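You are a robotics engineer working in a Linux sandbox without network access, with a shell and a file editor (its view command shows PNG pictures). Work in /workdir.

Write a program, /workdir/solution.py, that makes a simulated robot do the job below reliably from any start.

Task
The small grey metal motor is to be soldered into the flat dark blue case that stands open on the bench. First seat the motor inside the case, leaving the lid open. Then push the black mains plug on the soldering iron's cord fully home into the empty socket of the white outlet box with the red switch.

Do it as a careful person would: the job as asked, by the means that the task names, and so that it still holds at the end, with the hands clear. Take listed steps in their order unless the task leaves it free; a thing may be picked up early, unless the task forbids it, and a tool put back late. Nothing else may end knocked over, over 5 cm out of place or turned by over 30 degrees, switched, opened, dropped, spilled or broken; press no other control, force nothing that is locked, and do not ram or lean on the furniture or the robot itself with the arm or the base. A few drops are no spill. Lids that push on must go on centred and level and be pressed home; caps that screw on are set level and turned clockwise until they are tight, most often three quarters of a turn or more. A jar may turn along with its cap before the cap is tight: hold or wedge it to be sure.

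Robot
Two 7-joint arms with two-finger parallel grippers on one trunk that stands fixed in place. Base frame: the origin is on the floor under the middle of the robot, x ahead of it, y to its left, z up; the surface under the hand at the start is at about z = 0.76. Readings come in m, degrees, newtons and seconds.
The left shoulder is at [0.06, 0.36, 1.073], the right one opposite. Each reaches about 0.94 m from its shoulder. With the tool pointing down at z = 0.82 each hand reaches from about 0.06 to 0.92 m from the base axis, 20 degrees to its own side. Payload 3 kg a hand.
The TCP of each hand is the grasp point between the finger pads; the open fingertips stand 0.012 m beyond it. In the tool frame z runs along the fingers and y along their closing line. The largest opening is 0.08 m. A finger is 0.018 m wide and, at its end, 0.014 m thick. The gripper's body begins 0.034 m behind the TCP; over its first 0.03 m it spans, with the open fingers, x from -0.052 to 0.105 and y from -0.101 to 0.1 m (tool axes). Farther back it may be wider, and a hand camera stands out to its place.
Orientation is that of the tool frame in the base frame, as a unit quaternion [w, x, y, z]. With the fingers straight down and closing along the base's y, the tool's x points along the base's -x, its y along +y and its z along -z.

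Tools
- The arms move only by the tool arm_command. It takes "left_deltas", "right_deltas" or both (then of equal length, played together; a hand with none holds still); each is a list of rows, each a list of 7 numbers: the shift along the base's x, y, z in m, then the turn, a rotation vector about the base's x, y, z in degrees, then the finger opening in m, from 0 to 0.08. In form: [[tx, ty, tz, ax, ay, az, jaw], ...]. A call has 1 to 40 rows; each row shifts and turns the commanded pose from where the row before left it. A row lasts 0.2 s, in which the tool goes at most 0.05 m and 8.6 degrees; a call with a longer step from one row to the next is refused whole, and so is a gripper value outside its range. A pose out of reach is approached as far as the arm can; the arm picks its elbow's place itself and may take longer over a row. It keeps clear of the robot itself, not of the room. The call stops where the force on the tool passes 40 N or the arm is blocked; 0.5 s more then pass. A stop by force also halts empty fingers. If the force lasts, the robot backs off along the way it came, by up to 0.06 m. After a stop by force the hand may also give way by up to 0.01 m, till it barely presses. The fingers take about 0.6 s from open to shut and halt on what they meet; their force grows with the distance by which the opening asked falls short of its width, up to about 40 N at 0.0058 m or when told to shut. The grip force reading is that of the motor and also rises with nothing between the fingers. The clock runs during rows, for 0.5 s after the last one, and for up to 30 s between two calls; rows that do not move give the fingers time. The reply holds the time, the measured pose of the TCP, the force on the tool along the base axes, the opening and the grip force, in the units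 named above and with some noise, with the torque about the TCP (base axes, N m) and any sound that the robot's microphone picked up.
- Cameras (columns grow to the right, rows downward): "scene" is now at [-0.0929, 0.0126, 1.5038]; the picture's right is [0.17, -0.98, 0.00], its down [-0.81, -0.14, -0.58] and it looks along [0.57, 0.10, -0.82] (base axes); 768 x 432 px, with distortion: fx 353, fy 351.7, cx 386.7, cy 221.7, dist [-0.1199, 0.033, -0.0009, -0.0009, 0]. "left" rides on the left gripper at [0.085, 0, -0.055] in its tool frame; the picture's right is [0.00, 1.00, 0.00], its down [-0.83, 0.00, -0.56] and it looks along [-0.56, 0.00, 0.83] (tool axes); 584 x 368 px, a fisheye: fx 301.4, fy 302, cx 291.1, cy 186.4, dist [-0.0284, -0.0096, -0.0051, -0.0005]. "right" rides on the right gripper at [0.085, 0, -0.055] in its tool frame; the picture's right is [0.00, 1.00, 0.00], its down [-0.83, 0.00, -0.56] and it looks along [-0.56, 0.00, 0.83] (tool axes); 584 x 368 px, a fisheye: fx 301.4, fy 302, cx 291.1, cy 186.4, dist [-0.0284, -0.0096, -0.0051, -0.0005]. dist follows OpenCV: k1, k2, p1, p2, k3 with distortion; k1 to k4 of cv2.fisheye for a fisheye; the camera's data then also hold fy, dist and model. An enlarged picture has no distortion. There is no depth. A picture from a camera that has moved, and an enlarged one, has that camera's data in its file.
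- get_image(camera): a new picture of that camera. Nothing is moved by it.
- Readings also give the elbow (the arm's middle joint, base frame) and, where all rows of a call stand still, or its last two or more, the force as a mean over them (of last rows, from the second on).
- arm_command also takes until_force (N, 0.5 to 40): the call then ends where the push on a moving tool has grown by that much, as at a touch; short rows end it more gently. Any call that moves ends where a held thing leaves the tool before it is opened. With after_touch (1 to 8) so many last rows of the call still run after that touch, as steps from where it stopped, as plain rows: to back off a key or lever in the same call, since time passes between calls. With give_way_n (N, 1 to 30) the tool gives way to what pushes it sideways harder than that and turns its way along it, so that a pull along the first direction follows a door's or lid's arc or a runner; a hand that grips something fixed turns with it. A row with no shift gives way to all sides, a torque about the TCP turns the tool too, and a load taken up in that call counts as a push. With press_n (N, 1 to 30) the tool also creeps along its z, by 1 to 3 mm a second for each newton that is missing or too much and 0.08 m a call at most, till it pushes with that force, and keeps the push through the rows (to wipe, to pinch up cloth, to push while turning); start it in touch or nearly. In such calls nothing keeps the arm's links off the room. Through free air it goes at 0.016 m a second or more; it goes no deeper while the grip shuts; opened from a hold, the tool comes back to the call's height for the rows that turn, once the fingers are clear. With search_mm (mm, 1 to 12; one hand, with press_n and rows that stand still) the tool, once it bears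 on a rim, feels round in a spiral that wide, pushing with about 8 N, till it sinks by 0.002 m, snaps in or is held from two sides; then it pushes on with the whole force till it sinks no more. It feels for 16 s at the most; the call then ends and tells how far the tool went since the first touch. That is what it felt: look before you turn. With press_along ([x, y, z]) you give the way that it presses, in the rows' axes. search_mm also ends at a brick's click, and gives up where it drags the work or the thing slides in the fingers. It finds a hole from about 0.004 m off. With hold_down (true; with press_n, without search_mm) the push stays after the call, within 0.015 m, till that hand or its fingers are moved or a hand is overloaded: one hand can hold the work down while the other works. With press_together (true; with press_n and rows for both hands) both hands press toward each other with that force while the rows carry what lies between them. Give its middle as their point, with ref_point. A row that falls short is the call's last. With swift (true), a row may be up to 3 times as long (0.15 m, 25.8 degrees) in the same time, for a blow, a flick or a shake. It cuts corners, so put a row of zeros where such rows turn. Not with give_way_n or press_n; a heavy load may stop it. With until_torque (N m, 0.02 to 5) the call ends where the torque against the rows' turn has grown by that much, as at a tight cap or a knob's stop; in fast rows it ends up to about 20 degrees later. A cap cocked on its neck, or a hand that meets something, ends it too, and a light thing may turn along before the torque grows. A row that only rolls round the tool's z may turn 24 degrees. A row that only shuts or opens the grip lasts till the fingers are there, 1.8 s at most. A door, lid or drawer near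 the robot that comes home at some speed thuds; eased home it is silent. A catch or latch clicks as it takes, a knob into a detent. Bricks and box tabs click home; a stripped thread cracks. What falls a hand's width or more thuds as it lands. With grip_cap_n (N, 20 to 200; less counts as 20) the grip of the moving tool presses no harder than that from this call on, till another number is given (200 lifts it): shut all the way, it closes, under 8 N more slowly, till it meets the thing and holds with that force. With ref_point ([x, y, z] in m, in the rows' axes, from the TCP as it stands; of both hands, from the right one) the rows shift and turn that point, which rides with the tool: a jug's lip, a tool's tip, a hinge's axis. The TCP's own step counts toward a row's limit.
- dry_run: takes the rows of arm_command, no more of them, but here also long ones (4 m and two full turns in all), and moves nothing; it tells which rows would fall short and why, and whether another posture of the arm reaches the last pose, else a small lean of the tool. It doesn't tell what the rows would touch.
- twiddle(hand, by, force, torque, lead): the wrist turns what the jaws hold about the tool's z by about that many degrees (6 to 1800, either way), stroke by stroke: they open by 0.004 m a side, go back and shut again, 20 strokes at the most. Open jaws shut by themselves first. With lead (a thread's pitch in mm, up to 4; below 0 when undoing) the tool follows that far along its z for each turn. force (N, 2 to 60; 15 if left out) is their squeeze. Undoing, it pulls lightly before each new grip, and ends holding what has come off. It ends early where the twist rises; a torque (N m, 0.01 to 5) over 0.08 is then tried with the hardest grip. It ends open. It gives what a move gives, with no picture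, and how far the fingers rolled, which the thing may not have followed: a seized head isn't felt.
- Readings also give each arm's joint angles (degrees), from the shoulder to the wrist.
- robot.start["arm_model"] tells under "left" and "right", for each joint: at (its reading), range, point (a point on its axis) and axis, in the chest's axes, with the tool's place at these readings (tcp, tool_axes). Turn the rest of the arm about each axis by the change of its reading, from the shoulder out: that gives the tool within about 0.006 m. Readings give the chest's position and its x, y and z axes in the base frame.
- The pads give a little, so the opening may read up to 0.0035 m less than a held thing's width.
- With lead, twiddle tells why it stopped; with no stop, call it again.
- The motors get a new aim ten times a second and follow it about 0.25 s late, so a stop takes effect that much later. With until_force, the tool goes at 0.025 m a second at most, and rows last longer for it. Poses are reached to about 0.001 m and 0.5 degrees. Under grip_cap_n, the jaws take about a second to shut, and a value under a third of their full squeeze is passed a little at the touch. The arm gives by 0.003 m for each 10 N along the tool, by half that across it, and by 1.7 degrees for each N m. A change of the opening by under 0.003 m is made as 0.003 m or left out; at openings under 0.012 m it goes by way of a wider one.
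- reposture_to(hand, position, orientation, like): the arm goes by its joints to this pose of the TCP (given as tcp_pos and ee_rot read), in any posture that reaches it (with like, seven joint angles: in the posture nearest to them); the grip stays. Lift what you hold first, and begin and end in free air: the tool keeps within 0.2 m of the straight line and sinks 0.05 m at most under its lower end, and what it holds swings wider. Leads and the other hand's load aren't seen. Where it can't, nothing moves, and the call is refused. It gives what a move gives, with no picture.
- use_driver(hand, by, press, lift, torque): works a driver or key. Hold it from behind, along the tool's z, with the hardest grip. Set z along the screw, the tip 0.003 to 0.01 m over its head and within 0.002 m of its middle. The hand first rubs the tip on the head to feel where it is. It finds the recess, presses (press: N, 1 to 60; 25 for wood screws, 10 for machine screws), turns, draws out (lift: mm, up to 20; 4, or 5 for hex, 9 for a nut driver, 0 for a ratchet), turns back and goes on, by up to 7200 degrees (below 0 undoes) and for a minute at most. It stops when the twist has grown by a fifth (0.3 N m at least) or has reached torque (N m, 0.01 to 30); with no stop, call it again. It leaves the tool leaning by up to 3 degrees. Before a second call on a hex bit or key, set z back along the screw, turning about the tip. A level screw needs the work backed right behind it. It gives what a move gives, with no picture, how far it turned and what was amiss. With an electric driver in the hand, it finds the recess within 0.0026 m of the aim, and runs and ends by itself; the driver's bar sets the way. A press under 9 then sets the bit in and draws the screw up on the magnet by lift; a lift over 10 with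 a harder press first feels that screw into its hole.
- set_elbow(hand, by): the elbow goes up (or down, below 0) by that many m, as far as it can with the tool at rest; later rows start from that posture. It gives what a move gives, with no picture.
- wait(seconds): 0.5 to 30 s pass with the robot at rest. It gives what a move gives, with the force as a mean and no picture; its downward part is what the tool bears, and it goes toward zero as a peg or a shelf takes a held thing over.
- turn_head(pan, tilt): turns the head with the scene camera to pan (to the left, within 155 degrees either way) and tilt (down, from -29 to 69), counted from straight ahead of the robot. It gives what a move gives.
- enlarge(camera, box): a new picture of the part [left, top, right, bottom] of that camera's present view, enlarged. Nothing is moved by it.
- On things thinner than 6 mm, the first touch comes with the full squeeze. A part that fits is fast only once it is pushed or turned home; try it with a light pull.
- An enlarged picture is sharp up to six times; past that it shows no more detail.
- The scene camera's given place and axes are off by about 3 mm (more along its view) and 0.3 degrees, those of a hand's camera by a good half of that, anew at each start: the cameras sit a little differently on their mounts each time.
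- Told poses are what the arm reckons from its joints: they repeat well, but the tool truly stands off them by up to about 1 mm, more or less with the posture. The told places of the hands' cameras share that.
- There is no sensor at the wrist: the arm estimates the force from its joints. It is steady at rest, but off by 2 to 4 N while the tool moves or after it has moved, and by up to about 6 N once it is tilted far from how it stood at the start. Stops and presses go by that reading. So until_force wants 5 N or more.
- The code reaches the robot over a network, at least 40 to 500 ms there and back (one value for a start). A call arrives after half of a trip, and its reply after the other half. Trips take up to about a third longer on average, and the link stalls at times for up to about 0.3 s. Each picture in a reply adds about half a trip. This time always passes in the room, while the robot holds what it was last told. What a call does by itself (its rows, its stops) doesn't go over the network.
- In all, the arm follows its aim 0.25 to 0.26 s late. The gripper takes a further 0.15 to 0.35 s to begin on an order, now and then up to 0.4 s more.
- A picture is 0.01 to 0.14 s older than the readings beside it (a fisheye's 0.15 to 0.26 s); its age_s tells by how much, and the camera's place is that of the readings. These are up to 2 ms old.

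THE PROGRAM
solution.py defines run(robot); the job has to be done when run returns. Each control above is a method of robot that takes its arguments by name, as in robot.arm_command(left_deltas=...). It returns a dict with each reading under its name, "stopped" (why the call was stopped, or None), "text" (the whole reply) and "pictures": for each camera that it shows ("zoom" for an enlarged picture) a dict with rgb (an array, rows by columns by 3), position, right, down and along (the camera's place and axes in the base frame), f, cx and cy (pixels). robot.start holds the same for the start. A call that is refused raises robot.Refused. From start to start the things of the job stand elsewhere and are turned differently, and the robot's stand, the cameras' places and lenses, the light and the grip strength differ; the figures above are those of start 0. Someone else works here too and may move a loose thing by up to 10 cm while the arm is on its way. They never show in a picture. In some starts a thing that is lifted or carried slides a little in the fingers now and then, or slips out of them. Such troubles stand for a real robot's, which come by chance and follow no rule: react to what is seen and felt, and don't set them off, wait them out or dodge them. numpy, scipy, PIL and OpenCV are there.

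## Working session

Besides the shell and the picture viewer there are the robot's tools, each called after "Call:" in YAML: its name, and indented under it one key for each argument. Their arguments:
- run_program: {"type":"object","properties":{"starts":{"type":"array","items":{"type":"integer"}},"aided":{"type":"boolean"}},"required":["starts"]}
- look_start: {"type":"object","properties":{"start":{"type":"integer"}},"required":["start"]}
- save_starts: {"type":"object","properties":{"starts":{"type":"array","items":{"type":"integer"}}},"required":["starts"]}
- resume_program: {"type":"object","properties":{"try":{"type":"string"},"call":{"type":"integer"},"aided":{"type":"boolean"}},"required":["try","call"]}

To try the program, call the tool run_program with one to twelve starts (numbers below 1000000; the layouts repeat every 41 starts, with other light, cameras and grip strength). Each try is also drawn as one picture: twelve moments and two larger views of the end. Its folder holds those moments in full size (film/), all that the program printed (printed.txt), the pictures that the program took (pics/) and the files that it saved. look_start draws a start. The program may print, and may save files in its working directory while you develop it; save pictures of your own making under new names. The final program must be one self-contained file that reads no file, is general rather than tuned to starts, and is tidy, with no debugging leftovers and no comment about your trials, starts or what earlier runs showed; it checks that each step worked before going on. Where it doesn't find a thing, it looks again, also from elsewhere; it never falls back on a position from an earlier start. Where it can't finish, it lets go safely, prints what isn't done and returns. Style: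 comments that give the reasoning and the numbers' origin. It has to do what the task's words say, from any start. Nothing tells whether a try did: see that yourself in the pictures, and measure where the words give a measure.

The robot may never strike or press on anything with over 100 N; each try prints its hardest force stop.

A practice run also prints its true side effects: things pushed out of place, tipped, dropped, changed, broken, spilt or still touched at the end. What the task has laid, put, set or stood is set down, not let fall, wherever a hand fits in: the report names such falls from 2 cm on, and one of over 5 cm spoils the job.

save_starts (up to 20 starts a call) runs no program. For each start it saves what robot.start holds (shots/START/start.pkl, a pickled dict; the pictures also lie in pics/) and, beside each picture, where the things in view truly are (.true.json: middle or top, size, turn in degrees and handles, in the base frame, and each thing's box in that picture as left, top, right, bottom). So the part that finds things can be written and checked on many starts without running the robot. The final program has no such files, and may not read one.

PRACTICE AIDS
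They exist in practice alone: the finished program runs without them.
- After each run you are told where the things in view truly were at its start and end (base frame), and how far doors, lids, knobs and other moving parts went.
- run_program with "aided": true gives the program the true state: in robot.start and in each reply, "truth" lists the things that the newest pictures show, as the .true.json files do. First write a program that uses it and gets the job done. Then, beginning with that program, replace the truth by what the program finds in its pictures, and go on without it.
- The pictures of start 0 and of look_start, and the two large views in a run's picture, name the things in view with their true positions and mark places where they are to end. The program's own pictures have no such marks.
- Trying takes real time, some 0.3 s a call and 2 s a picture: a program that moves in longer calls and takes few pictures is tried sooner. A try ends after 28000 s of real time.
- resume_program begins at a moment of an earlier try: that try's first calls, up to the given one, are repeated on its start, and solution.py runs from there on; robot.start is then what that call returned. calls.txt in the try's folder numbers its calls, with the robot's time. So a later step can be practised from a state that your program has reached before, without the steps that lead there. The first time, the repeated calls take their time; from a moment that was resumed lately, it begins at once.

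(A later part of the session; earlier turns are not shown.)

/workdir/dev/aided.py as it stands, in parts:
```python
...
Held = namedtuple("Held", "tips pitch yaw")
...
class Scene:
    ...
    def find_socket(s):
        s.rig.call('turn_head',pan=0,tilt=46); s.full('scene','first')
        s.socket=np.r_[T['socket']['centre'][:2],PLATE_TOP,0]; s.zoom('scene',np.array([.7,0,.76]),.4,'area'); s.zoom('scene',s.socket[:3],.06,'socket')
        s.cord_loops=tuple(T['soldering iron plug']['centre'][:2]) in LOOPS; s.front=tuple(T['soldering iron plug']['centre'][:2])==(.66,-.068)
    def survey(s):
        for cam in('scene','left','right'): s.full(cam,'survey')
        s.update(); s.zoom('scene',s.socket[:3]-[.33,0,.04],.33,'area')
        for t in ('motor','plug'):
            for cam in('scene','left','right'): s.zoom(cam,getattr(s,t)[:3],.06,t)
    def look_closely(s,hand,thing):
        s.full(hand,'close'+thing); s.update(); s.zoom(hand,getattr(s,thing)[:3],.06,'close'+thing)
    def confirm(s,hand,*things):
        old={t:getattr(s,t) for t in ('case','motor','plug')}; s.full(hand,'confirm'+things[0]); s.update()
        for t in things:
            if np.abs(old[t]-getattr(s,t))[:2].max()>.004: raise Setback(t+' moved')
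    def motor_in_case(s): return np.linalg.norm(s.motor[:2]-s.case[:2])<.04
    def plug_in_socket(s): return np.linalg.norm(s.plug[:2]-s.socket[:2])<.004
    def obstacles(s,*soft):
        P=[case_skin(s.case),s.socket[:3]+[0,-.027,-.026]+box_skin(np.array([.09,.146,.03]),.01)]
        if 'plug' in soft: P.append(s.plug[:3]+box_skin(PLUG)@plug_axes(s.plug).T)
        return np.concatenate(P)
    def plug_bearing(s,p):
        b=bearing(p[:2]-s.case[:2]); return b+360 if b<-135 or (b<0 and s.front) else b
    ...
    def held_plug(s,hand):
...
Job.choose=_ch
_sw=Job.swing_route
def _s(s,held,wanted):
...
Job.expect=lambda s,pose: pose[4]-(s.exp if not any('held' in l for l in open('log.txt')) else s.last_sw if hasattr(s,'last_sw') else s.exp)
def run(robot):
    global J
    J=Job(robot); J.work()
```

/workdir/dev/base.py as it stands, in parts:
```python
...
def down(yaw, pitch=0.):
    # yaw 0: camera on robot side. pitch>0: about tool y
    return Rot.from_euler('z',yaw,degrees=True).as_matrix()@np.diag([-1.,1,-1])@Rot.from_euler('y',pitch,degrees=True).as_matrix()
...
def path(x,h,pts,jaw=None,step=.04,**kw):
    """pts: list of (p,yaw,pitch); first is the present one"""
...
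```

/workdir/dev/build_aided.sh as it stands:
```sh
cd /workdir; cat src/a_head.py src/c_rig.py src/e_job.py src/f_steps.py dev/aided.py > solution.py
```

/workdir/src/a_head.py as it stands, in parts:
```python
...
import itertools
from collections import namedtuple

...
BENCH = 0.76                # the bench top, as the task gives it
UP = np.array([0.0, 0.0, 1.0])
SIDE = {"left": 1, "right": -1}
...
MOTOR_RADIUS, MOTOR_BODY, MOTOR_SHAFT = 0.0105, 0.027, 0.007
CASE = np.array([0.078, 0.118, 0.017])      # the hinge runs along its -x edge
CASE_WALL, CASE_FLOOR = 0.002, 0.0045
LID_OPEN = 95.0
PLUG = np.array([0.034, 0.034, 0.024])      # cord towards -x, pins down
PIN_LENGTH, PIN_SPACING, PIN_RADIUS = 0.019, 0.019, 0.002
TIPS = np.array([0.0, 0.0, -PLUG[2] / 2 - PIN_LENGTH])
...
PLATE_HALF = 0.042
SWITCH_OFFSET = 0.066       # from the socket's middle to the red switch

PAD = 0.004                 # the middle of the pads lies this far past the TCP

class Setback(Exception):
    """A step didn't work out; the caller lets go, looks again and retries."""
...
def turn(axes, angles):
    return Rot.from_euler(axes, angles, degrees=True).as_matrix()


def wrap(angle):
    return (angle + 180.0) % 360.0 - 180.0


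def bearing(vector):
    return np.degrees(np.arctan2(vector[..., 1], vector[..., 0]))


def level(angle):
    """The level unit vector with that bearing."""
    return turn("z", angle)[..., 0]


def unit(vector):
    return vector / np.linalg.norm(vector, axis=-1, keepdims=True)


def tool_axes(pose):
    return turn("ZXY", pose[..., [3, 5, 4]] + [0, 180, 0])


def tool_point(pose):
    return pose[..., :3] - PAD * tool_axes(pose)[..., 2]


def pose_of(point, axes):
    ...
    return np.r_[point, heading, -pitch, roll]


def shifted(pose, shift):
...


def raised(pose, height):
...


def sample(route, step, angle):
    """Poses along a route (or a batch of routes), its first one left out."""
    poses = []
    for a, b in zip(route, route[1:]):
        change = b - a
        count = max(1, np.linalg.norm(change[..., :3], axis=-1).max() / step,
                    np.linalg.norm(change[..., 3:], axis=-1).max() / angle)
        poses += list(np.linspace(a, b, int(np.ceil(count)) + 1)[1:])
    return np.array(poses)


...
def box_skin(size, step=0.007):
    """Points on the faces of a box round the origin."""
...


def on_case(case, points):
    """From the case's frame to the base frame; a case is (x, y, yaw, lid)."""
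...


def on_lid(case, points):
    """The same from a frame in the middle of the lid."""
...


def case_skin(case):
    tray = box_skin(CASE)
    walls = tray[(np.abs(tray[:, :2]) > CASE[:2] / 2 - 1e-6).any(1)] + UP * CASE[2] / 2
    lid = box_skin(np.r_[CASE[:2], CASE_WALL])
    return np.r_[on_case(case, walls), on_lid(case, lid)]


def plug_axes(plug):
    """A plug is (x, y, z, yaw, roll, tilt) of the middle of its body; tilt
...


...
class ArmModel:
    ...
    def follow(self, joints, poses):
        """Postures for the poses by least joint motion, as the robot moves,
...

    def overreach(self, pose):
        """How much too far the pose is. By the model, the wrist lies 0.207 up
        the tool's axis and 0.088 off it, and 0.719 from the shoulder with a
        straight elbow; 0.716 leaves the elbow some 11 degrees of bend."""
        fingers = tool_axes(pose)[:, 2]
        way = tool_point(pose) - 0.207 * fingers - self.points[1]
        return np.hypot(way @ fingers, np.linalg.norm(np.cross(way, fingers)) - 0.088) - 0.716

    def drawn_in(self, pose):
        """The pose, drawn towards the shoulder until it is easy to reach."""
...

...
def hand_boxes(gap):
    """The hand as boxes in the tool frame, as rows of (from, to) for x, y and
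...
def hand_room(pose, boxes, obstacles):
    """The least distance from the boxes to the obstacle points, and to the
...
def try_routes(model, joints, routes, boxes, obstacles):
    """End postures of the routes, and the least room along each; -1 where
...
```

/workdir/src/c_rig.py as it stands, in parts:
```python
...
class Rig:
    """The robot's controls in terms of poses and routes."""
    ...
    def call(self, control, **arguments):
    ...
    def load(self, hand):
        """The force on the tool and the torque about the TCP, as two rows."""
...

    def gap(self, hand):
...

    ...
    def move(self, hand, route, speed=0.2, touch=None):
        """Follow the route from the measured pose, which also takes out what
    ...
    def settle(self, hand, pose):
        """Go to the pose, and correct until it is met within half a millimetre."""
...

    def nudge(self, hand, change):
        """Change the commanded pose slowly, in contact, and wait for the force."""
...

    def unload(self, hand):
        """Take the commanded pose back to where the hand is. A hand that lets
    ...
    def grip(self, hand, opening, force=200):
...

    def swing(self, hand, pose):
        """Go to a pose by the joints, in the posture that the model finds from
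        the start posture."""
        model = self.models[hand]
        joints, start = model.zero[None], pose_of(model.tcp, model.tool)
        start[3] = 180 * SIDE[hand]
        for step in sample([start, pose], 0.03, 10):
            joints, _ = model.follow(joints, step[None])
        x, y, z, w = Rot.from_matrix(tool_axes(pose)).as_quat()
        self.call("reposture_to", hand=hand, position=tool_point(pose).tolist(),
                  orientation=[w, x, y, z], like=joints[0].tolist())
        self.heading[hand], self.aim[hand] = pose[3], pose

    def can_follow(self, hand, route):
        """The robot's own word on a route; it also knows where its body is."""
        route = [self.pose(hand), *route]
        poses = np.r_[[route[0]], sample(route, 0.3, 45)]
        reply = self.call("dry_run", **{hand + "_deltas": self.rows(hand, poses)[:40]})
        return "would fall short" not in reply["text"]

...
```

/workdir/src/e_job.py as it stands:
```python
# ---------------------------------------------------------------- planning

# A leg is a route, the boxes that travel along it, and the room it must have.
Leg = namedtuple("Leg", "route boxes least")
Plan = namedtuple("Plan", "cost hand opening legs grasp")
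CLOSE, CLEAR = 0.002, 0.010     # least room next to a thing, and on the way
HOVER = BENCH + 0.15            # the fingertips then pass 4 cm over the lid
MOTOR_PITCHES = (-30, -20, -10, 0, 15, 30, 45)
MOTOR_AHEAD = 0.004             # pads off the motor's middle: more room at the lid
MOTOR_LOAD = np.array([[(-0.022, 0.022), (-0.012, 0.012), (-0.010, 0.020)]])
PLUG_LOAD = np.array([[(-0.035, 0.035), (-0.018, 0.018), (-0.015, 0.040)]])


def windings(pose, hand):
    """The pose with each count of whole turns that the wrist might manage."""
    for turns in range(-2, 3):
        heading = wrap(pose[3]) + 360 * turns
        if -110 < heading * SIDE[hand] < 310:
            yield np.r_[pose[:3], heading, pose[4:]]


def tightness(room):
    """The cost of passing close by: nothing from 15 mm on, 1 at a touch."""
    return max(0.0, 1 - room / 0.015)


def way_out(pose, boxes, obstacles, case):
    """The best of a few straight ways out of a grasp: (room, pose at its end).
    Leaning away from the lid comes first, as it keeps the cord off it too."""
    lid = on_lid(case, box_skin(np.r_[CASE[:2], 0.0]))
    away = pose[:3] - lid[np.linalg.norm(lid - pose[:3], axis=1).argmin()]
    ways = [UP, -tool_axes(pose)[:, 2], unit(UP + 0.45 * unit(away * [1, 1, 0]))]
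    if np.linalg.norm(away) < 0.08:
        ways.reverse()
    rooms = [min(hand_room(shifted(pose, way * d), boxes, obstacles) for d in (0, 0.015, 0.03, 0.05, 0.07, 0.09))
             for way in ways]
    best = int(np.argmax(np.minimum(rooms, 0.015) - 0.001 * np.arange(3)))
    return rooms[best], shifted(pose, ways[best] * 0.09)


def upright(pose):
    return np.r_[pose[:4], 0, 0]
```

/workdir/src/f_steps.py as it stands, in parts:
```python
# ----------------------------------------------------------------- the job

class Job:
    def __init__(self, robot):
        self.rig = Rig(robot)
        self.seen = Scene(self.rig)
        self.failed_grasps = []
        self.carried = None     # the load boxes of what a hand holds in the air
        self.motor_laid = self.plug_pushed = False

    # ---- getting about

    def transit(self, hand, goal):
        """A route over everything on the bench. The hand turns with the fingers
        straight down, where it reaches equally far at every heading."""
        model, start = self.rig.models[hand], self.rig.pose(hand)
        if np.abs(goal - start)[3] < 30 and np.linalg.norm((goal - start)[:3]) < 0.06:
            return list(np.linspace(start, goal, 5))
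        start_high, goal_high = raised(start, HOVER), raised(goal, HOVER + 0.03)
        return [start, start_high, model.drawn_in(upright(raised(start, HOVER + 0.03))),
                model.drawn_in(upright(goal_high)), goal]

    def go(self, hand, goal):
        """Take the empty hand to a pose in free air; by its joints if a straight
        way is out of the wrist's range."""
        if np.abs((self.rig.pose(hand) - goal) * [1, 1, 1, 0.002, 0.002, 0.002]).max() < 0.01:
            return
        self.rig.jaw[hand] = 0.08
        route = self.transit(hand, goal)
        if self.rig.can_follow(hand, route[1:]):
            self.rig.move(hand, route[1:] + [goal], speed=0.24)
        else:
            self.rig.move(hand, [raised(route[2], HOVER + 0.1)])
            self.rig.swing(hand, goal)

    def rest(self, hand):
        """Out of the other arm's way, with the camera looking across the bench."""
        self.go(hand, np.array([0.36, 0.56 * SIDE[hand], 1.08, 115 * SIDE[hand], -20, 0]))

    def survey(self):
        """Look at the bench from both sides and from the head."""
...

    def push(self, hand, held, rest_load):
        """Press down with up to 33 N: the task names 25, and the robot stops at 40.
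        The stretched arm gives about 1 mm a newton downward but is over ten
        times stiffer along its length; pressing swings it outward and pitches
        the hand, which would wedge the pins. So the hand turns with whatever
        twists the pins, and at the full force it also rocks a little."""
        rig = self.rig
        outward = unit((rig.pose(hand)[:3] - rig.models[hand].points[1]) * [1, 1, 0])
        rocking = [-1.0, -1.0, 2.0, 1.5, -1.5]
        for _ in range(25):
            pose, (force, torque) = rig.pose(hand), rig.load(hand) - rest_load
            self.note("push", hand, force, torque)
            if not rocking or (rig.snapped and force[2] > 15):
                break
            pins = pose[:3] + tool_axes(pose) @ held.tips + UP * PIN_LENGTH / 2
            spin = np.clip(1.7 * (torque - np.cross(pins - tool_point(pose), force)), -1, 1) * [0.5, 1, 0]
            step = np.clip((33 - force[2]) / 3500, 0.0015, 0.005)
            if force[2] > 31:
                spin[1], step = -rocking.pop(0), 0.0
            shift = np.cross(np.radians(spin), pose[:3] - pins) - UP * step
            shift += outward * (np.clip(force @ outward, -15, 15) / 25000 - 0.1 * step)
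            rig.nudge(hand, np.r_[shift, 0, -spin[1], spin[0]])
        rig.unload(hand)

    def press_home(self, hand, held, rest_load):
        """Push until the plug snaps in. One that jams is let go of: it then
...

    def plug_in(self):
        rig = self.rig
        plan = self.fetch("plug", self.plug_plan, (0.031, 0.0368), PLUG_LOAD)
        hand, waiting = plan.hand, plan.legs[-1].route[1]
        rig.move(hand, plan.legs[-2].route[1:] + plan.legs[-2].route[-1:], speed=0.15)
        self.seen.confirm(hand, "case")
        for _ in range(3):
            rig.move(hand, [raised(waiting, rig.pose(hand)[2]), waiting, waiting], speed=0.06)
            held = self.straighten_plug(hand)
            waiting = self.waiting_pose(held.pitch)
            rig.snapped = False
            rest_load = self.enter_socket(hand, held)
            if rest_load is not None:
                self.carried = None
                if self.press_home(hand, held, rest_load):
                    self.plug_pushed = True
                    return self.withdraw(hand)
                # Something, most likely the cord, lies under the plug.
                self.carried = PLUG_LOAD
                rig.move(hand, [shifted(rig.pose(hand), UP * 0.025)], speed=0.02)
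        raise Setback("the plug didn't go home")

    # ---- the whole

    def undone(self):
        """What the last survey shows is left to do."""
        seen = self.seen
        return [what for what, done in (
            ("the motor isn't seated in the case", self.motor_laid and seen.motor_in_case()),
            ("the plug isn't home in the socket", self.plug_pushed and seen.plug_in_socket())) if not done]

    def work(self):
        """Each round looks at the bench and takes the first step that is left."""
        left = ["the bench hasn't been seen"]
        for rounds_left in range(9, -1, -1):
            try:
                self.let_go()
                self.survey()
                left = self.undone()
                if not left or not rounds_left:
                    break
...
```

View /tmp/a.png

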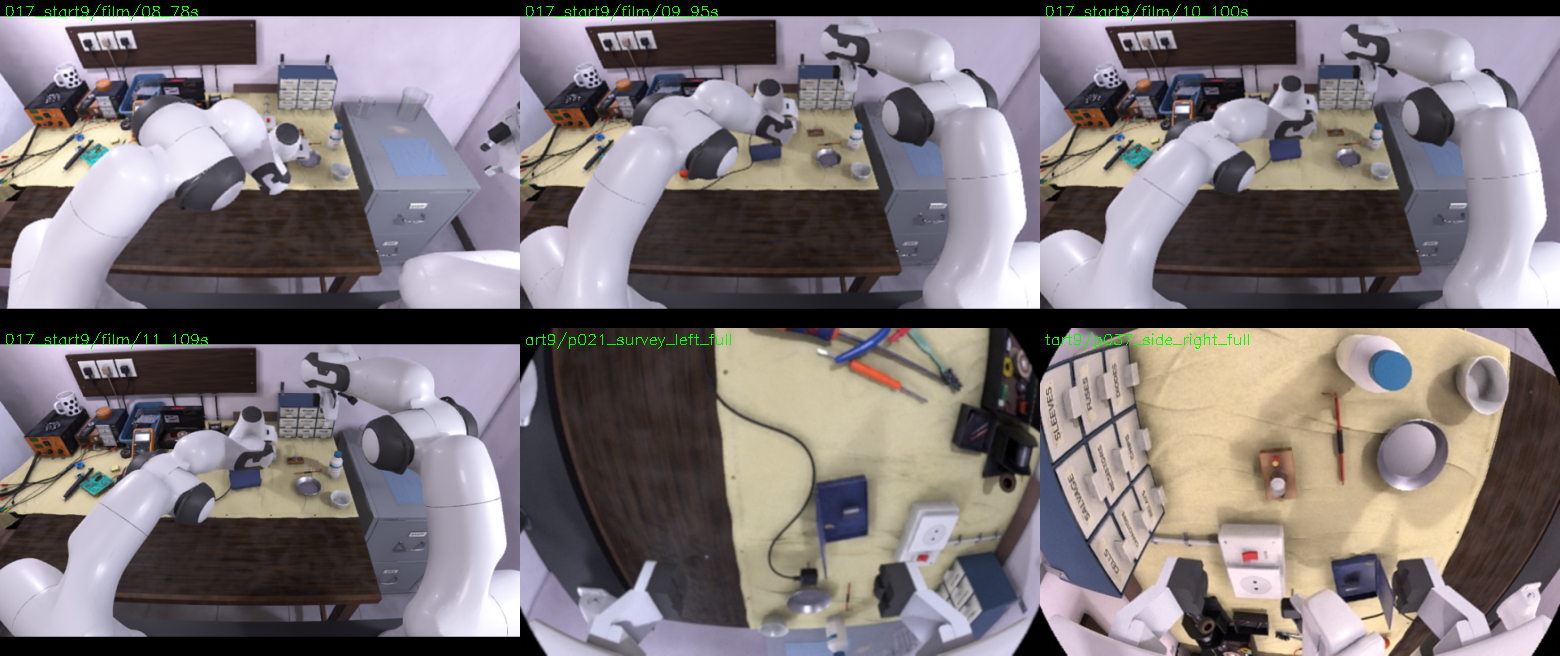

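```bash
cd /workdir && python3 - <<'E'
p='src/a_head.py'; s=open(p).read()
s=s.replace('''    def overreach(self, pose):''','''    def posture(self, pose, side):
        """The posture in which the arm arrives at the pose from its start posture."""
        joints, start = self.zero[None], pose_of(self.tcp, self.tool)
        start[3] = 180 * side
        for step in sample([start, self.drawn_in(upright(raised(pose, 0.95))), pose], 0.04, 15):
            joints, _ = self.follow(joints, step[None])
        return joints[0]

    def overreach(self, pose):''')
s=s.replace('''def sample(route''','''def upright(pose):
    return np.r_[pose[:4], 0, 0]


def sample(route''')
s=s.replace('''def case_skin(case):
    tray = box_skin(CASE)
    walls = tray[(np.abs(tray[:, :2]) > CASE[:2] / 2 - 1e-6).any(1)] + UP * CASE[2] / 2
    lid = box_skin(np.r_[CASE[:2], CASE_WALL])
    return np.r_[on_case(case, walls), on_lid(case, lid)]
''','''def wall_skin(case):
    tray = box_skin(CASE)
    return on_case(case, tray[(np.abs(tray[:, :2]) > CASE[:2] / 2 - 1e-6).any(1)] + UP * CASE[2] / 2)


def lid_skin(case):
    return on_lid(case, box_skin(np.r_[CASE[:2], CASE_WALL]))
''')
s=s.replace('''PAD = 0.004 ''','''OUTLET = np.array([0.09, 0.146, 0.03])      # the box; its middle is 0.027 to the right

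PAD = 0.004 ''').replace("red switch\n\nOUTLET","red switch\nOUTLET")
open(p,'w').write(s)

p='src/c_rig.py'; s=open(p).read()
a=s.index("    def swing("); b=s.index("    def can_follow(")
s=s[:a]+'''    def swing(self, hand, pose):
        """Go to a pose by the joints, which also unwinds the arm."""
        x, y, z, w = Rot.from_matrix(tool_axes(pose)).as_quat()
        self.call("reposture_to", hand=hand, position=tool_point(pose).tolist(), orientation=[w, x, y, z],
                  like=self.models[hand].posture(pose, SIDE[hand]).tolist())
        self.heading[hand], self.aim[hand] = pose[3], pose

'''+s[b:]
open(p,'w').write(s)

open('src/e_job.py','w').write('''# ---------------------------------------------------------------- planning

# A leg is a route, the boxes that travel along it, and the room it must have.
# A plan's first leg leads over the thing, its second down to it and up again.
# One that only moves the thing aside tells how it ends: (heading, pitch).
Leg = namedtuple("Leg", "route boxes least")
Plan = namedtuple("Plan", "cost hand opening legs grasp aside", defaults=[None])
OutletWay = namedtuple("OutletWay", "waiting arc before route")
CLOSE, CLEAR = 0.002, 0.010     # least room next to a thing, and on the way
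HOVER = BENCH + 0.15            # the fingertips then pass 4 cm over the lid
CARRY = BENCH + 0.13            # lower, as a thing may slip out
MOTOR_PITCHES = (-30, -20, -10, 0, 15, 30, 45)
MOTOR_AHEAD = 0.004             # pads off the motor's middle: more room at the lid
MOTOR_LOAD = np.array([[(-0.022, 0.022), (-0.012, 0.012), (-0.010, 0.020)]])
PLUG_LOAD = np.array([[(-0.035, 0.035), (-0.018, 0.018), (-0.015, 0.040)]])


def windings(pose, hand):
    """The pose with each count of whole turns that the wrist might manage."""
    for turns in range(-2, 3):
        heading = wrap(pose[3]) + 360 * turns
        if -110 < heading * SIDE[hand] < 310:
            yield np.r_[pose[:3], heading, pose[4:]]


def apart(pose, other):
    """How far two poses differ, 5 degrees counting as 0.01 m."""
    return np.linalg.norm((pose - other) * [1, 1, 1, 0.002, 0.002, 0.002])


def tightness(room):
    """The cost of passing close by: nothing from 15 mm on, 1 at a touch."""
    return max(0.0, 1 - room / 0.015)


def way_out(pose, boxes, obstacles, case):
    """The best of a few ways out of a grasp: its room, and two shifts from the
    pose. The first keeps the thing between the fingers until they are past it.
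    Leaning away from the lid is preferred near it, as that keeps the cord off it."""
    lid, (_, across, along) = lid_skin(case), tool_axes(pose).T
    away = pose[:3] - lid[np.linalg.norm(lid - pose[:3], axis=1).argmin()]
    ways = [UP, -along, unit(UP + 0.45 * unit(away * [1, 1, 0]))]
    if np.linalg.norm(away) < 0.08:
        ways.reverse()
    choices = []
    for rank, way in enumerate(ways):
        free = 0.03 * unit(way - (way @ across) * across)
        shifts = [0 * free, free / 2, free, free + 0.02 * way, free + 0.04 * way, free + 0.06 * way]
        room = min(hand_room(shifted(pose, shift), boxes, obstacles) for shift in shifts)
        choices.append((min(room, 0.015) - 0.001 * rank, room, free, shifts[-1]))
    return max(choices, key=lambda choice: choice[0])[1:]


def pad_lift(pitch):
    """How high the pads' middle must be for the lowest corner of the 18 mm
    pads to stay 3 mm over what the thing lies on."""
    angle = np.radians(abs(pitch))
    return 0.009 * (np.cos(angle) + np.sin(angle)) + 0.003


def held_as(tips, pitch):
    """The hold on an upright plug whose tips lie there from the pads."""
    return Held(tool_axes(np.r_[0, 0, 0, 0, pitch, 0.0]).T @ tips, pitch, 0.0)


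''')

open('src/f_steps.py','w').write('''# ----------------------------------------------------------------- the job

class Job:
    def __init__(self, robot):
        self.rig = Rig(robot)
        self.seen = Scene(self.rig)
        self.failed_grasps = []
        self.carried = None     # the boxes round what a hand holds in the air
        self.motor_laid = self.plug_pushed = False

    # ---- getting about

    def transit(self, hand, goal):
        """A route over everything on the bench. The hand turns with the fingers
        straight down, where it reaches equally far at every heading."""
        model, start = self.rig.models[hand], self.rig.pose(hand)
        if apart(goal, start) < 0.08 and start[2] > HOVER - 0.01:
            return list(np.linspace(start, goal, 5))
        over = [model.drawn_in(upright(raised(end, HOVER + 0.03))) for end in (start, goal)]
        return [start, raised(start, HOVER), *over, goal]

    def go(self, hand, goal):
        """Take the empty hand to a pose in free air; by its joints if a straight
        way is out of the wrist's range."""
        if apart(self.rig.pose(hand), goal) < 0.01:
            return
        self.rig.jaw[hand] = 0.08
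        route = self.transit(hand, goal)
        if self.rig.can_follow(hand, route[1:]):
            self.rig.move(hand, route[1:] + [goal], speed=0.24)
        else:
            self.rig.move(hand, [self.rig.models[hand].drawn_in(raised(route[0], HOVER + 0.1))])
            self.rig.swing(hand, goal)

    def rest(self, hand):
        """Out of the other arm's way and out of the head's view."""
        self.go(hand, np.array([0.36, 0.56 * SIDE[hand], 1.08, 115 * SIDE[hand], -20, 0]))

    def survey(self):
        """Look at the bench from the head and from both sides. What isn't found
        is looked for again from further forward and from further back."""
        if self.seen.socket is None:
            for hand in SIDE:
                self.rest(hand)
            self.seen.find_socket()
        x, y = self.seen.socket[:2]
        for back, apart_by in ((0.28, 0.21), (0.17, 0.17), (0.44, 0.24)):
            for hand, side in SIDE.items():
                pose = np.array([x - back, y + apart_by * side, 1.05, 90 * side, 0, 0])
                self.go(hand, self.rig.models[hand].drawn_in(pose))
            missing = self.seen.survey(plug_wanted=self.motor_laid)
            if not missing:
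                return
        raise Setback(f"the {missing} isn't to be seen")

    def withdraw(self, hand):
        """Let go, opening only so far as to be free, and leave the bench."""
        rig = self.rig
        rig.unload(hand)
        if rig.jaw[hand] == 0:
            rig.grip(hand, rig.gap(hand) + 0.013)
        self.carried = None
        pose = rig.pose(hand)
        if pose[2] < CARRY - 0.005:
            _, free, out = way_out(pose, hand_boxes(rig.jaw[hand]), self.seen.obstacles(), self.seen.case)
            model, out = rig.models[hand], shifted(pose, out)
            free = shifted(pose, free if model.overreach(shifted(pose, free)) < 0 else UP * 0.03)
            if model.overreach(out) > 0:
                out = shifted(free, UP * 0.06)
            rig.move(hand, [free, out, model.drawn_in(raised(out, HOVER))], speed=0.08)

    def set_down(self, hand, heading, pitch):
        """Lower what the hand holds onto a free part of the bench near by: where
        the hand has room, and the thing room to topple and be taken again."""
        rig, pose, model = self.rig, self.rig.pose(hand), self.rig.models[hand]
        boxes, obstacles = np.r_[hand_boxes(0.05), self.carried], self.seen.obstacles()

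        def merit(spot):
            room = min(hand_room(raised(spot, BENCH + z), boxes, obstacles) for z in (0.025, 0.06, 0.1))
            around = np.linalg.norm(obstacles[:, :2] - spot[:2], axis=1).min()
            return 10 * min(room, CLEAR) + min(around, 0.09) - 0.25 * np.linalg.norm((spot - pose)[:2])

        spots = [model.drawn_in(np.r_[pose[0] + dx, pose[1] + dy, BENCH + 0.01, heading, pitch, 0])
                 for dx, dy in itertools.product(np.arange(-0.21, 0.22, 0.03), repeat=2)]
        spot = max((spot for spot in spots if 0.33 < spot[0] < self.seen.socket[0] - 0.1), key=merit)
        over = [model.drawn_in(raised(end, CARRY)) for end in (pose, spot)]
        rig.move(hand, [shifted(pose, UP * 0.02), *over, raised(spot, BENCH + 0.06)], speed=0.1)
        rig.move(hand, [spot], speed=0.02, touch=6)
        self.withdraw(hand)

    def let_go(self):
        """Leave nothing in the hands, and the hands in free air."""
        for hand in SIDE:
            if self.rig.jaw[hand] == 0:
                self.rig.nudge(hand, np.zeros(6))       # fingers that lost hold shut meanwhile
                if self.carried is not None and self.rig.gap(hand) > 0.012:
                    self.rig.unload(hand)
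                    self.set_down(hand, *self.rig.pose(hand)[3:5])
        for hand in SIDE:
            self.withdraw(hand)

    # ---- choosing a grasp

    def choose(self, plans, obstacles):
        """The cheapest plan that the model and the robot can both follow."""
        plans, passed = sorted(plans, key=lambda plan: plan.cost)[:600], []
        while plans or passed:
            if passed and (not plans or passed[0].cost <= plans[0].cost + 0.15):
                plan = passed.pop(0)
                if self.rig.can_follow(plan.hand, [pose for leg in plan.legs for pose in leg.route[1:]]):
                    return plan
                continue
            hand = plans[0].hand
            batch = [plan for plan in plans if plan.hand == hand][:20]
            plans = [plan for plan in plans if not any(plan is taken for taken in batch)]
            passed = sorted(passed + self.rehearse(batch, obstacles), key=lambda plan: plan.cost)
        return None

    def rehearse(self, batch, obstacles):
        """Those of one hand's plans that pass on the model, at their full cost."""
        hand = batch[0].hand
        joints = self.rig.joints(hand)
        for i in range(len(batch[0].legs)):
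            legs = [plan.legs[i] for plan in batch]
            joints, rooms = try_routes(self.rig.models[hand], joints, [leg.route for leg in legs],
                                       [leg.boxes for leg in legs], obstacles)
            fits = rooms > legs[0].least
            batch = [plan._replace(cost=plan.cost + 0.3 * tightness(room - legs[0].least))
                     for plan, room, fit in zip(batch, rooms, fits) if fit]
            joints = joints[fits]
            if not batch:
                break
        return batch

    def pick_plans(self, hand, grasp, cost, openings, obstacles):
        """Plans up to the lift for one grasp: over to it, and down and up."""
        for opening in openings:
            boxes = hand_boxes(opening)
            if self.rig.models[hand].overreach(grasp) > 0 or hand_room(grasp, boxes, obstacles) < CLOSE:
                continue
            room, free, out = way_out(grasp, boxes, obstacles, self.seen.case)
            if room < CLOSE:
                continue
            extra = tightness(room) + 15 * (openings[0] - opening)
            extra += sum(0.5 for failed in self.failed_grasps if np.abs(wrap(failed - grasp)[3:5]).max() < 8)
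            for wound in windings(grasp, hand):
                near, back = shifted(wound, free), shifted(wound, out)
                there = self.transit(hand, raised(back, HOVER))
                legs = [Leg(there, hand_boxes(0.08), CLEAR),
                        Leg([there[-1], back, near, wound, near, back], boxes, CLOSE)]
                yield Plan(cost + extra + 0.3 * min(apart(there[0], there[-1]), 0.4), hand, opening, legs, wound)

    def fetch(self, thing, make_plan, width, load):
        """Go over the thing, plan anew from a close look, and take it; it may be
        moved until the last moment. Returns the plan with the rest of the way."""
        rig, looked_with = self.rig, None
        for _ in range(5):
            plan = make_plan()
            if plan is None:
                raise Setback(f"found no way to take the {thing}")
            hand, (hover, back, near) = plan.hand, plan.legs[1].route[:3]
            if hand == looked_with and apart(rig.pose(hand), hover) < 0.05:
                break
            self.rest("left" if hand == "right" else "right")
            rig.jaw[hand] = 0.08
            rig.move(hand, plan.legs[0].route[1:] + [hover], speed=0.24)
            self.seen.look_closely(hand, thing)
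            looked_with = hand
        else:
            raise Setback(f"no way to take the {thing} holds up to a close look")
        rig.jaw[hand] = plan.opening
        rig.move(hand, [hover, hover, back, back], speed=0.12)
        rig.move(hand, [near, near], speed=0.08)
        self.seen.confirm(hand, thing, "case")
        self.failed_grasps.append(plan.grasp)       # until it is known to hold
        if rig.move(hand, [plan.grasp], speed=0.025, touch=10) and (rig.pose(hand) - plan.grasp)[2] > 0.004:
            raise Setback(f"the fingers met something above the {thing}")
        if not width[0] < rig.grip(hand, 0.0) < width[1]:
            raise Setback(f"the fingers didn't close on the {thing} as they should")
        self.failed_grasps.pop()
        self.carried = load
        rig.move(hand, [near, back], speed=0.08)
        return plan

    # ---- the motor

    def motor_places(self, obstacles):
        """Hand poses that lay the motor down near the middle of the case, as
        (cost, pose, the two shifts out). The hand is far wider than the case, so
        its long side must run along the lid, and it leans away from it."""
        places, boxes = [], hand_boxes(0.036)
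        for heading, pitch, x in itertools.product((0, -25, 25, 180, 155, 205), MOTOR_PITCHES, (0.002, 0.008, 0.013)):
            spot = on_case(self.seen.case, np.array([x, 0, CASE_FLOOR + pad_lift(pitch)]) + MOTOR_AHEAD * level(heading))
            pose = np.r_[spot, self.seen.case[2] + heading, pitch, 0]
            if hand_room(pose, boxes, obstacles) > 0.004:
                room, free, out = way_out(pose, boxes, obstacles, self.seen.case)
                if room > 0.004:
                    places.append((1.5 * tightness(room) + 15 * x + 0.1 * (heading % 180 != 0), pose, free, out))
        return places

    def motor_carries(self, plan, places):
        """The plan, carried on to each of the places."""
        model, boxes, start = self.rig.models[plan.hand], hand_boxes(0.036), plan.legs[1].route[-1]
        for cost, place, free, out in places:
            # A motor that is let go askew drops at one end: 4 mm at 15 degrees.
            askew = abs(place[4] - plan.grasp[4])
            if askew > 16 or model.overreach(place) > 0:
                continue
            for wound in windings(shifted(place, UP * 0.012 * np.sin(np.radians(askew))), plan.hand):
                above, lifted = raised(shifted(wound, out), CARRY), raised(start, CARRY)
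                turned = np.r_[lifted[:3], wound[3], 0, 0]
                way = [start, lifted, model.drawn_in(upright(lifted)), model.drawn_in((turned + above) / 2), above]
                legs = [Leg(way, np.r_[boxes, MOTOR_LOAD], CLEAR),
                        Leg([above, shifted(wound, out), shifted(wound, free), wound], boxes, CLOSE)]
                yield plan._replace(cost=plan.cost + cost + 0.02 * askew + 0.001 * abs(wound[3] - start[3]),
                                    legs=plan.legs + legs)

    def motor_plan(self):
        """Across the motor's body if there is room, else by its ends. The plug
        and the cord come to no harm if brushed, so they are given up last. If no
        grasp suits the case, the motor is first moved to a freer place."""
        motor = self.seen.motor
        for soft in (("plug", "cord"), ("plug",), ()):
            obstacles, picks = self.seen.obstacles(*soft), []
            for hand, aside, pitch in itertools.product(SIDE, (0, 180, 90, 270), MOTOR_PITCHES):
                by_ends = aside % 180 != 0
                spot = motor[:3] + UP * (pad_lift(pitch) - MOTOR_RADIUS)
                spot += level(motor[3]) * MOTOR_SHAFT / 2 if by_ends else level(motor[3] + aside) * MOTOR_AHEAD
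                cost = 0.3 + 0.9 * by_ends + 0.004 * abs(pitch) - 0.5 * SIDE[hand] * motor[1]
                picks += self.pick_plans(hand, np.r_[spot, motor[3] + aside, pitch, 0], cost,
                                         (0.046,) if by_ends else (0.04, 0.03), obstacles)
            places = self.motor_places(obstacles)
            plan = self.choose([plan for pick in picks for plan in self.motor_carries(pick, places)], obstacles)
            if plan:
                return plan
        return self.choose([pick._replace(aside=pick.grasp[3:5]) for pick in picks], obstacles)

    def seat_motor(self):
        rig = self.rig
        # One that fell into the case is laid anew, but counts if that fails.
        self.motor_laid = self.seen.motor_in_case()
        plan = self.fetch("motor", self.motor_plan, (0.017, 0.036), MOTOR_LOAD)
        if plan.aside is not None:
            return self.set_down(plan.hand, *plan.aside)
        self.motor_laid = False
        hand, (above, out, near, place) = plan.hand, plan.legs[3].route
        for route in (plan.legs[2].route[1:], [out, (out + near) / 2], [near]):
            rig.move(hand, route + route[-1:], speed=0.15 if len(route) > 2 else 0.08)
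            self.seen.confirm(hand, "case")
        # Aimed 2 mm into the floor, so that the motor is surely down. Resting
        # on the case's rim, it would stop 12 mm short.
        rig.move(hand, [shifted(place, UP * -0.002)], speed=0.02, touch=6)
        if rig.gap(hand) < 0.015 or (rig.pose(hand) - place)[2] > 0.01:
            raise Setback("the motor didn't come down on the case's floor")
        rig.grip(hand, rig.gap(hand) + 0.012)
        self.carried, self.motor_laid = None, True
        rig.move(hand, [near, out, raised(out, HOVER)], speed=0.08)

    # ---- the way of the plug

    def at_outlet(self, place):
        """A point given from the middle of the socket's face, x away from the robot."""
        return self.seen.socket[:3] + turn("z", self.seen.socket[3]) @ place

    def pose_for(self, held, tips, tilt=0.0):
        """The hand pose that brings the pins' tips to a place at the outlet, the
        plug being tilted by so much (pins forward)."""
        pose = np.r_[0, 0, 0, self.seen.socket[3] - held.yaw, held.pitch + tilt, 0]
        pose[:3] = self.at_outlet(np.array(tips)) - tool_axes(pose) @ held.tips
        return pose

    def least_pitch(self, hand, held, slack=0.0):
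        """The least pitch at which the hand, swung about the pads, would reach
        the plug in the socket. Past 56 degrees the reach grows no more."""
        seated = self.pose_for(held, (0, 0, -PIN_LENGTH))
        pitches = [pitch for pitch in range(10, 57)
                   if self.rig.models[hand].overreach(np.r_[seated[:4], pitch, 0]) < slack]
        return min(pitches, default=None)

    def swing_arc(self, held, wanted, y):
        """The poses that swing the plug between the pads by pushing its pins
        against the plate's front edge: an arc about the tips, which stay 9 mm
        under the plate's top. It goes 25 degrees at most before the next look."""
        pitch = np.clip(held.pitch + 35, wanted - 14, wanted - 4)
        first = pitch - held.pitch
        last = max(first - 25, pitch - wanted) - 3      # pads and arm give by 3 degrees
        edge = np.array([-PLATE_HALF - PIN_RADIUS, y, -0.009])
        return [self.pose_for(held, edge - [0.005, 0, 0], first)] + [
            self.pose_for(swung(held, pitch - tilt), edge + [0.0005, 0, 0], tilt) for tilt in np.linspace(first, last, 4)]

    def outlet_way(self, hand, joints, held, wanted):
        """The poses at the outlet: waiting where the hand's camera looks down on
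        the holes, swinging the plug to the wanted pitch, and coming in low over
        the plate, whose edge then holds the cord back. They are shifted aside or
        up if the lid is in the way; None if that isn't enough."""
        ready, ways = swung(held, wanted), []
        for y, x, z, before in ((0, -0.068, 0.045, (-0.05, 0, 0.004)), (0.028, -0.068, 0.045, (-0.045, 0.025, 0.004)),
                                (-0.028, -0.068, 0.045, (-0.045, -0.025, 0.004)), (0, -0.06, 0.08, (-0.01, 0, 0.025))):
            waiting = np.r_[self.at_outlet(np.array([x, y, z])), self.seen.socket[3], wanted, 0]
            arc, last = [waiting] * 5, waiting
            if held.pitch < wanted:
                arc, last = self.swing_arc(held, wanted, y), self.swing_arc(swung(held, wanted - 8), wanted, y)[0]
            inward = [self.pose_for(ready, tips) for tips in (before, (0, 0, 0.004), (0, 0, -0.011))]
            ways.append(OutletWay(waiting, arc, inward[0], [waiting, arc[0], last, waiting, *inward]))
        rooms = try_routes(self.rig.models[hand], joints, [way.route for way in ways],
                           [hand_boxes(PLUG[1])] * len(ways), lid_skin(self.seen.case))[1]
        return ways[np.argmax(np.minimum(rooms, 0.012))] if rooms.max() > 0 else None

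    def plug_carries(self, plan, ending):
        """The plan, carried on to the socket. The plug goes round the case the
        way its cord came, so that the cord isn't drawn across the lid."""
        model, case, boxes = self.rig.models[plan.hand], self.seen.case, hand_boxes(PLUG[1])
        start, waiting = plan.legs[1].route[-1], ending.waiting
        ends = np.array([start[:2], waiting[:2]]) - case[:2]
        angles = np.linspace(self.seen.cord_bearing(start), bearing(ends[1]), 6)[1:5]
        radii = np.maximum(np.linspace(*np.linalg.norm(ends, axis=1), 6)[1:5], 0.2 if angles[0] > 170 else 0.12)
        round_case = case[:2] + level(angles[:, None])[:, :2] * radii[:, None]
        for extra in (0, 0.06):
            lifted = raised(start, CARRY + extra)
            way = [start, lifted, model.drawn_in(upright(lifted))]
            for spot, turned, pitched in zip(round_case, (0.3, 0.7, 1, 1), (0, 0, 0.4, 0.8)):
                heading = start[3] + turned * (waiting[3] - start[3])
                way.append(model.drawn_in(np.r_[spot, lifted[2], heading, pitched * waiting[4], 0]))
            way.append(raised(waiting, lifted[2]))
            legs = [Leg(way, np.r_[boxes, PLUG_LOAD], CLEAR), Leg([way[-1], *ending.route], boxes, 0.001)]
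            yield plan._replace(cost=plan.cost + 3 * extra + 0.001 * abs(start[3]), legs=plan.legs + legs)

    def plug_plan(self):
        """The fingers close along the line of the pins, on the plug's rear half,
        which adds to the reach. Best is the hand on the cord's side: the cord
        then leaves the socket towards the robot and stays from under the plug."""
        plug, plans, obstacles = self.seen.plug, [], self.seen.obstacles("motor")
        for hand in SIDE:
            body = np.array([0.008, 0, -0.003])         # the plug's middle from the pads
            if (self.least_pitch(hand, held_as(body + TIPS, 0)) or 90) > 36:
                body = np.array([0.013, 0, -0.004])
            least = self.least_pitch(hand, held_as(body + TIPS, 0))
            if least is None:
                continue
            posture = self.rig.models[hand].posture(self.pose_for(held_as(body + TIPS, least), (-0.06, 0, 0.03)), SIDE[hand])
            for pitch in (*range(-30, least - 4, 5), least + 2, least + 4, *range(least + 10, 62, 7)):
                swing, picks = max(0, least - pitch), []
                cost = 0.01 * least + (0.15 + (swing / 50) ** 2 if swing else 0.01 * abs(pitch - least - 4))
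                for flip, extra in ((0, 0), (180, 3.0 if self.seen.cord_loops() else 0.8)):
                    axes = plug_axes(plug) @ turn("z", flip)
                    grasp = pose_of(plug[:3] - axes @ body, axes @ tool_axes(np.r_[0, 0, 0, 0, pitch, 0.0]))
                    if abs(grasp[5]) < 25 and -40 < grasp[4] < 60 and grasp[2] > BENCH + pad_lift(grasp[4]):
                        picks += self.pick_plans(hand, grasp, cost + extra, (0.05, 0.043), obstacles)
                ending = picks and self.outlet_way(hand, posture, held_as(body + TIPS, pitch), least + 4 if swing else pitch)
                if ending:
                    plans += [plan for pick in picks for plan in self.plug_carries(pick, ending)]
        return self.choose(plans, obstacles) or self.choose(list(self.righting_plans(obstacles)), obstacles)

    def righting_plans(self, obstacles):
        """Plans that only move a fallen or hemmed-in plug to a free place, and
        turn its pins downward by pitching the hand. One that lies on its side is
        taken by its front and back, above the cord."""
        plug, axes = self.seen.plug, plug_axes(self.seen.plug)
        on_side = abs(axes[2, 1]) > 0.6
        for hand, aside, pitch in itertools.product(SIDE, (-90, 90), MOTOR_PITCHES):
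            spot = plug[:3] + UP * (pad_lift(pitch) + 0.003 if on_side else 0.004)
            grasp = np.r_[spot, bearing(axes[:, 0 if on_side else 1]) + aside, pitch, 0]
            top = tool_axes(grasp).T @ axes[:, 2]
            tilt, release = min((np.arccos(tool_axes(np.r_[0, 0, 0, 0, p, 0.0])[2] @ top), p) for p in range(-30, 56, 5))
            for plan in self.pick_plans(hand, grasp, tilt + 0.005 * abs(pitch), (0.056, 0.046), obstacles):
                yield plan._replace(aside=(plan.grasp[3], release))

    # ---- plugging in

    def straighten_plug(self, hand):
        """Swing the plug until the socket is in reach; returns how it is held and
        the way on. In the lightest grip it turns at about 7 N on the pins."""
        rig = self.rig
        for _ in range(7):
            held = self.seen.held_plug(hand)
            least = self.least_pitch(hand, held, 0.0012)
            way = least and self.outlet_way(hand, rig.joints(hand), held, held.pitch if held.pitch >= least else least + 5)
            if not way:
                break
            if held.pitch >= least:
                return held, way
            rig.grip(hand, 0.0, 20)
            rig.move(hand, [raised(way.arc[0], rig.pose(hand)[2])], speed=0.05)
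            rig.settle(hand, way.arc[0])
            rig.move(hand, way.arc[1:], speed=0.008, touch=22)
            rig.move(hand, [shifted(rig.pose(hand), -0.008 * level(way.waiting[3]))], speed=0.04)
            rig.grip(hand, 0.0)
            rig.move(hand, [way.waiting, way.waiting], speed=0.05)
        raise Setback("the plug can't be brought to an angle that reaches the socket")

    def enter_socket(self, hand, held):
        """Lower the pins into the holes. What is least sure is the plug's tilt in
        the fingers, so further tries go forward and back. Returns the load that
        the arm reads in free air, or None if the pins found no hole."""
        rig = self.rig
        for dx in (0, 0.0015, -0.0015, 0.003, -0.003):
            level_with = self.pose_for(held, (dx, 0, 0))
            rig.settle(hand, shifted(level_with, UP * 0.004))
            rest_load = rig.load(hand)
            rig.move(hand, [shifted(level_with, UP * -0.010)], speed=0.01, touch=12)
            self.note("enter", hand, dx, level_with[2] - rig.pose(hand)[2])
            if level_with[2] - rig.pose(hand)[2] > 0.003:
                return rest_load
            rig.move(hand, [shifted(rig.pose(hand), UP * 0.005)], speed=0.04)
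        return None

'''+open('src/f_steps.py').read().split("    def push(")[1].join(["    def push(",""]).split("    def plug_in(")[0]+'''    def plug_in(self):
        rig = self.rig
        self.plug_pushed = False
        plan = self.fetch("plug", self.plug_plan, (0.031, 0.0368), PLUG_LOAD)
        if plan.aside is not None:
            return self.set_down(plan.hand, *plan.aside)
        hand, waiting = plan.hand, plan.legs[3].route[1]
        rig.move(hand, plan.legs[2].route[1:] + plan.legs[2].route[-1:], speed=0.15)
        self.seen.confirm(hand, "case")
        for _ in range(3):
            rig.move(hand, [raised(waiting, rig.pose(hand)[2]), waiting, waiting], speed=0.06)
            held, way = self.straighten_plug(hand)
            rig.move(hand, [way.before, self.pose_for(held, (0, 0, 0.004))], speed=0.04)
            rig.snapped, waiting = False, way.waiting
            rest_load = self.enter_socket(hand, held)
            if rest_load is not None:
                self.carried = None
                self.plug_pushed = self.press_home(hand, held, rest_load)
                if self.plug_pushed:
                    return self.withdraw(hand)
                # Most likely the cord lies under the plug: out, and in again.
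                self.carried = PLUG_LOAD
                rig.move(hand, [shifted(rig.pose(hand), UP * 0.025)], speed=0.02)
        self.failed_grasps.append(plan.grasp)
        raise Setback("the plug didn't go home")

    # ---- the lid

    def open_lid(self):
        """The lid turns at the lightest touch, even the cord's. Shut fingers come
        in under its free edge and take it back along its arc."""
        rig, case, plans = self.rig, self.seen.case, []

        def under_edge(angle, out, heading, pitch):
            spot = on_lid(np.r_[case[:3], angle], np.array([CASE[0] / 2 - 0.003 + out, 0, -0.0125]))
            return np.r_[spot, heading, pitch, 0]

        for hand, aside in itertools.product(SIDE, (180, 0)):
            for pose in windings(np.r_[0, 0, 0, case[2] + aside, 0, 0], hand):
                lean = np.array([np.clip(80 - angle, 0, 50 if aside else 30) * (1 if aside else -1)
                                 for angle in np.linspace(case[3], LID_OPEN, 6)])
                arc = [under_edge(angle, 0, pose[3], pitch)
                       for angle, pitch in zip(np.linspace(case[3] - 3, LID_OPEN + 2, 6), lean)]
                before = under_edge(case[3] - 3, 0.03, pose[3], lean[0])
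                after = under_edge(LID_OPEN - 8, 0.05, pose[3], 0)
                there = self.transit(hand, raised(before, HOVER))
                legs = [Leg(there, hand_boxes(0), CLEAR), Leg([there[-1], before, *arc, after], hand_boxes(0), CLOSE)]
                plans.append(Plan(0.3 * (aside == 0) + apart(there[0], there[-1]), hand, 0.0, legs, None))
        plan = self.choose(plans, self.seen.obstacles("plug", lid=False))
        if plan is None:
            raise Setback("found no way to the lid")
        self.rest("left" if plan.hand == "right" else "right")
        rig.jaw[plan.hand] = 0.0
        rig.move(plan.hand, plan.legs[0].route[1:] + plan.legs[1].route[1:2], speed=0.15)
        rig.move(plan.hand, plan.legs[1].route[2:-1], speed=0.02, touch=8)
        rig.move(plan.hand, [shifted(rig.pose(plan.hand), 0.01 * level(case[2])), plan.legs[1].route[-1]], speed=0.05)

    # ---- the whole

    def undone(self):
        """The steps that the last survey shows are left, with what is amiss."""
        seen = self.seen
        steps = [(seen.case[3] > LID_OPEN - 6, self.open_lid, "the lid isn't fully open"),
                 (self.motor_laid and seen.motor_in_case(), self.seat_motor, "the motor isn't seated in the case"),
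                 (self.plug_pushed and seen.plug_in_socket(), self.plug_in, "the plug isn't home in the socket")]
        return [(step, what) for done, step, what in steps if not done]

    def work(self):
        """Each round looks at the bench and takes the first step that is left."""
        amiss, tries = ["the things weren't found"], Counter()
        for _ in range(20):
            try:
                self.let_go()
                self.survey()
                left = self.undone()
                amiss = [what for _, what in left]
                steps = [step for step, _ in left if step != self.open_lid or tries[step] < 2]
                if not steps or tries[steps[0]] >= 8:
                    break
                tries[steps[0]] += 1
                steps[0]()
            except Setback as setback:
                print(f"Setback: {setback}")
        print("Not done: " + "; ".join(amiss) if amiss else "Done.")

    def note(self, *a):
        pass


''')
s=open('src/e_job.py').read()
s=s.rstrip('\n')+'''


def swung(held, pitch):
    """The hold after the plug has swung between the pads to that pitch."""
    return held._replace(tips=turn("y", pitch - held.pitch) @ held.tips, pitch=pitch)


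'''
open('src/e_job.py','w').write(s)
p='src/a_head.py'; s=open(p).read(); s=s.replace("from collections import namedtuple","from collections import Counter, namedtuple"); open(p,'w').write(s)
p='dev/aided.py'; s=open(p).read()
s=s.replace("def survey(s):","def survey(s,plug_wanted=True):").replace("def obstacles(s,*soft):","def obstacles(s,*soft,lid=True):").replace("P=[case_skin(s.case),","P=[wall_skin(s.case),lid_skin(s.case) if lid else np.zeros((0,3)),")
s=s.replace("s.cord_loops=tuple","s.loops=tuple").replace("    def plug_bearing(","    def cord_loops(s): return s.loops\n    def cord_bearing(")
a=s.index("_sw=Job.swing_route"); b=s.index("def run(robot)")
s=s[:a]+"Job.expect=lambda s,pose: 0\n"+s[b:]
open(p,'w').write(s)
E
sh dev/build_aided.sh; cd /tmp && python3 - <<'E'
import sys; sys.path.insert(0,'/workdir')
import numpy as np, solution as S
h=S.held_as(np.array([.008,0,-.034]),10); h2=S.swung(h,40); print(h2, S.held_as(np.array([.008,0,-.034]),40))
E
time python3 /workdir/dev/mock.py >/dev/null; grep plan /tmp/log.txt | cut -c6- | paste - - | cat -n
```

```text
Traceback (most recent call last):
  File "<stdin>", line 519, in <module>
IndexError: list index out of range
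Traceback (most recent call last):
  File "<stdin>", line 2, in <module>
  File "/workdir/solution.py", line 542, in <module>
    Job.note=_note
    ^^^
NameError: name 'Job' is not defined
Traceback (most recent call last):
  File "/workdir/dev/mock.py", line 3, in <module>
    import solution as S
  File "/workdir/solution.py", line 542, in <module>
    Job.note=_note
    ^^^
NameError: name 'Job' is not defined

real	0m0.295s
user	0m0.460s
sys	0m0.031s
```

```bash
cd /tmp/bash_jobs.$UID/ && ls -t | head -3; d=$(ls -t | sed -n 2p); ls -la $d; grep -l "righting_plans" -r /tmp/bash_jobs.$UID /tmp/*.sh ~/.bash_history 2>/dev/null
```

```text
f628220b8c13
total 12
drwx------ 3 agent agent 4096 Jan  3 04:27 .
drwxrwxrwt 5 root  root  4096 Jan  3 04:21 ..
drwx------ 2 agent agent 4096 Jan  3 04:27 f628220b8c13
```

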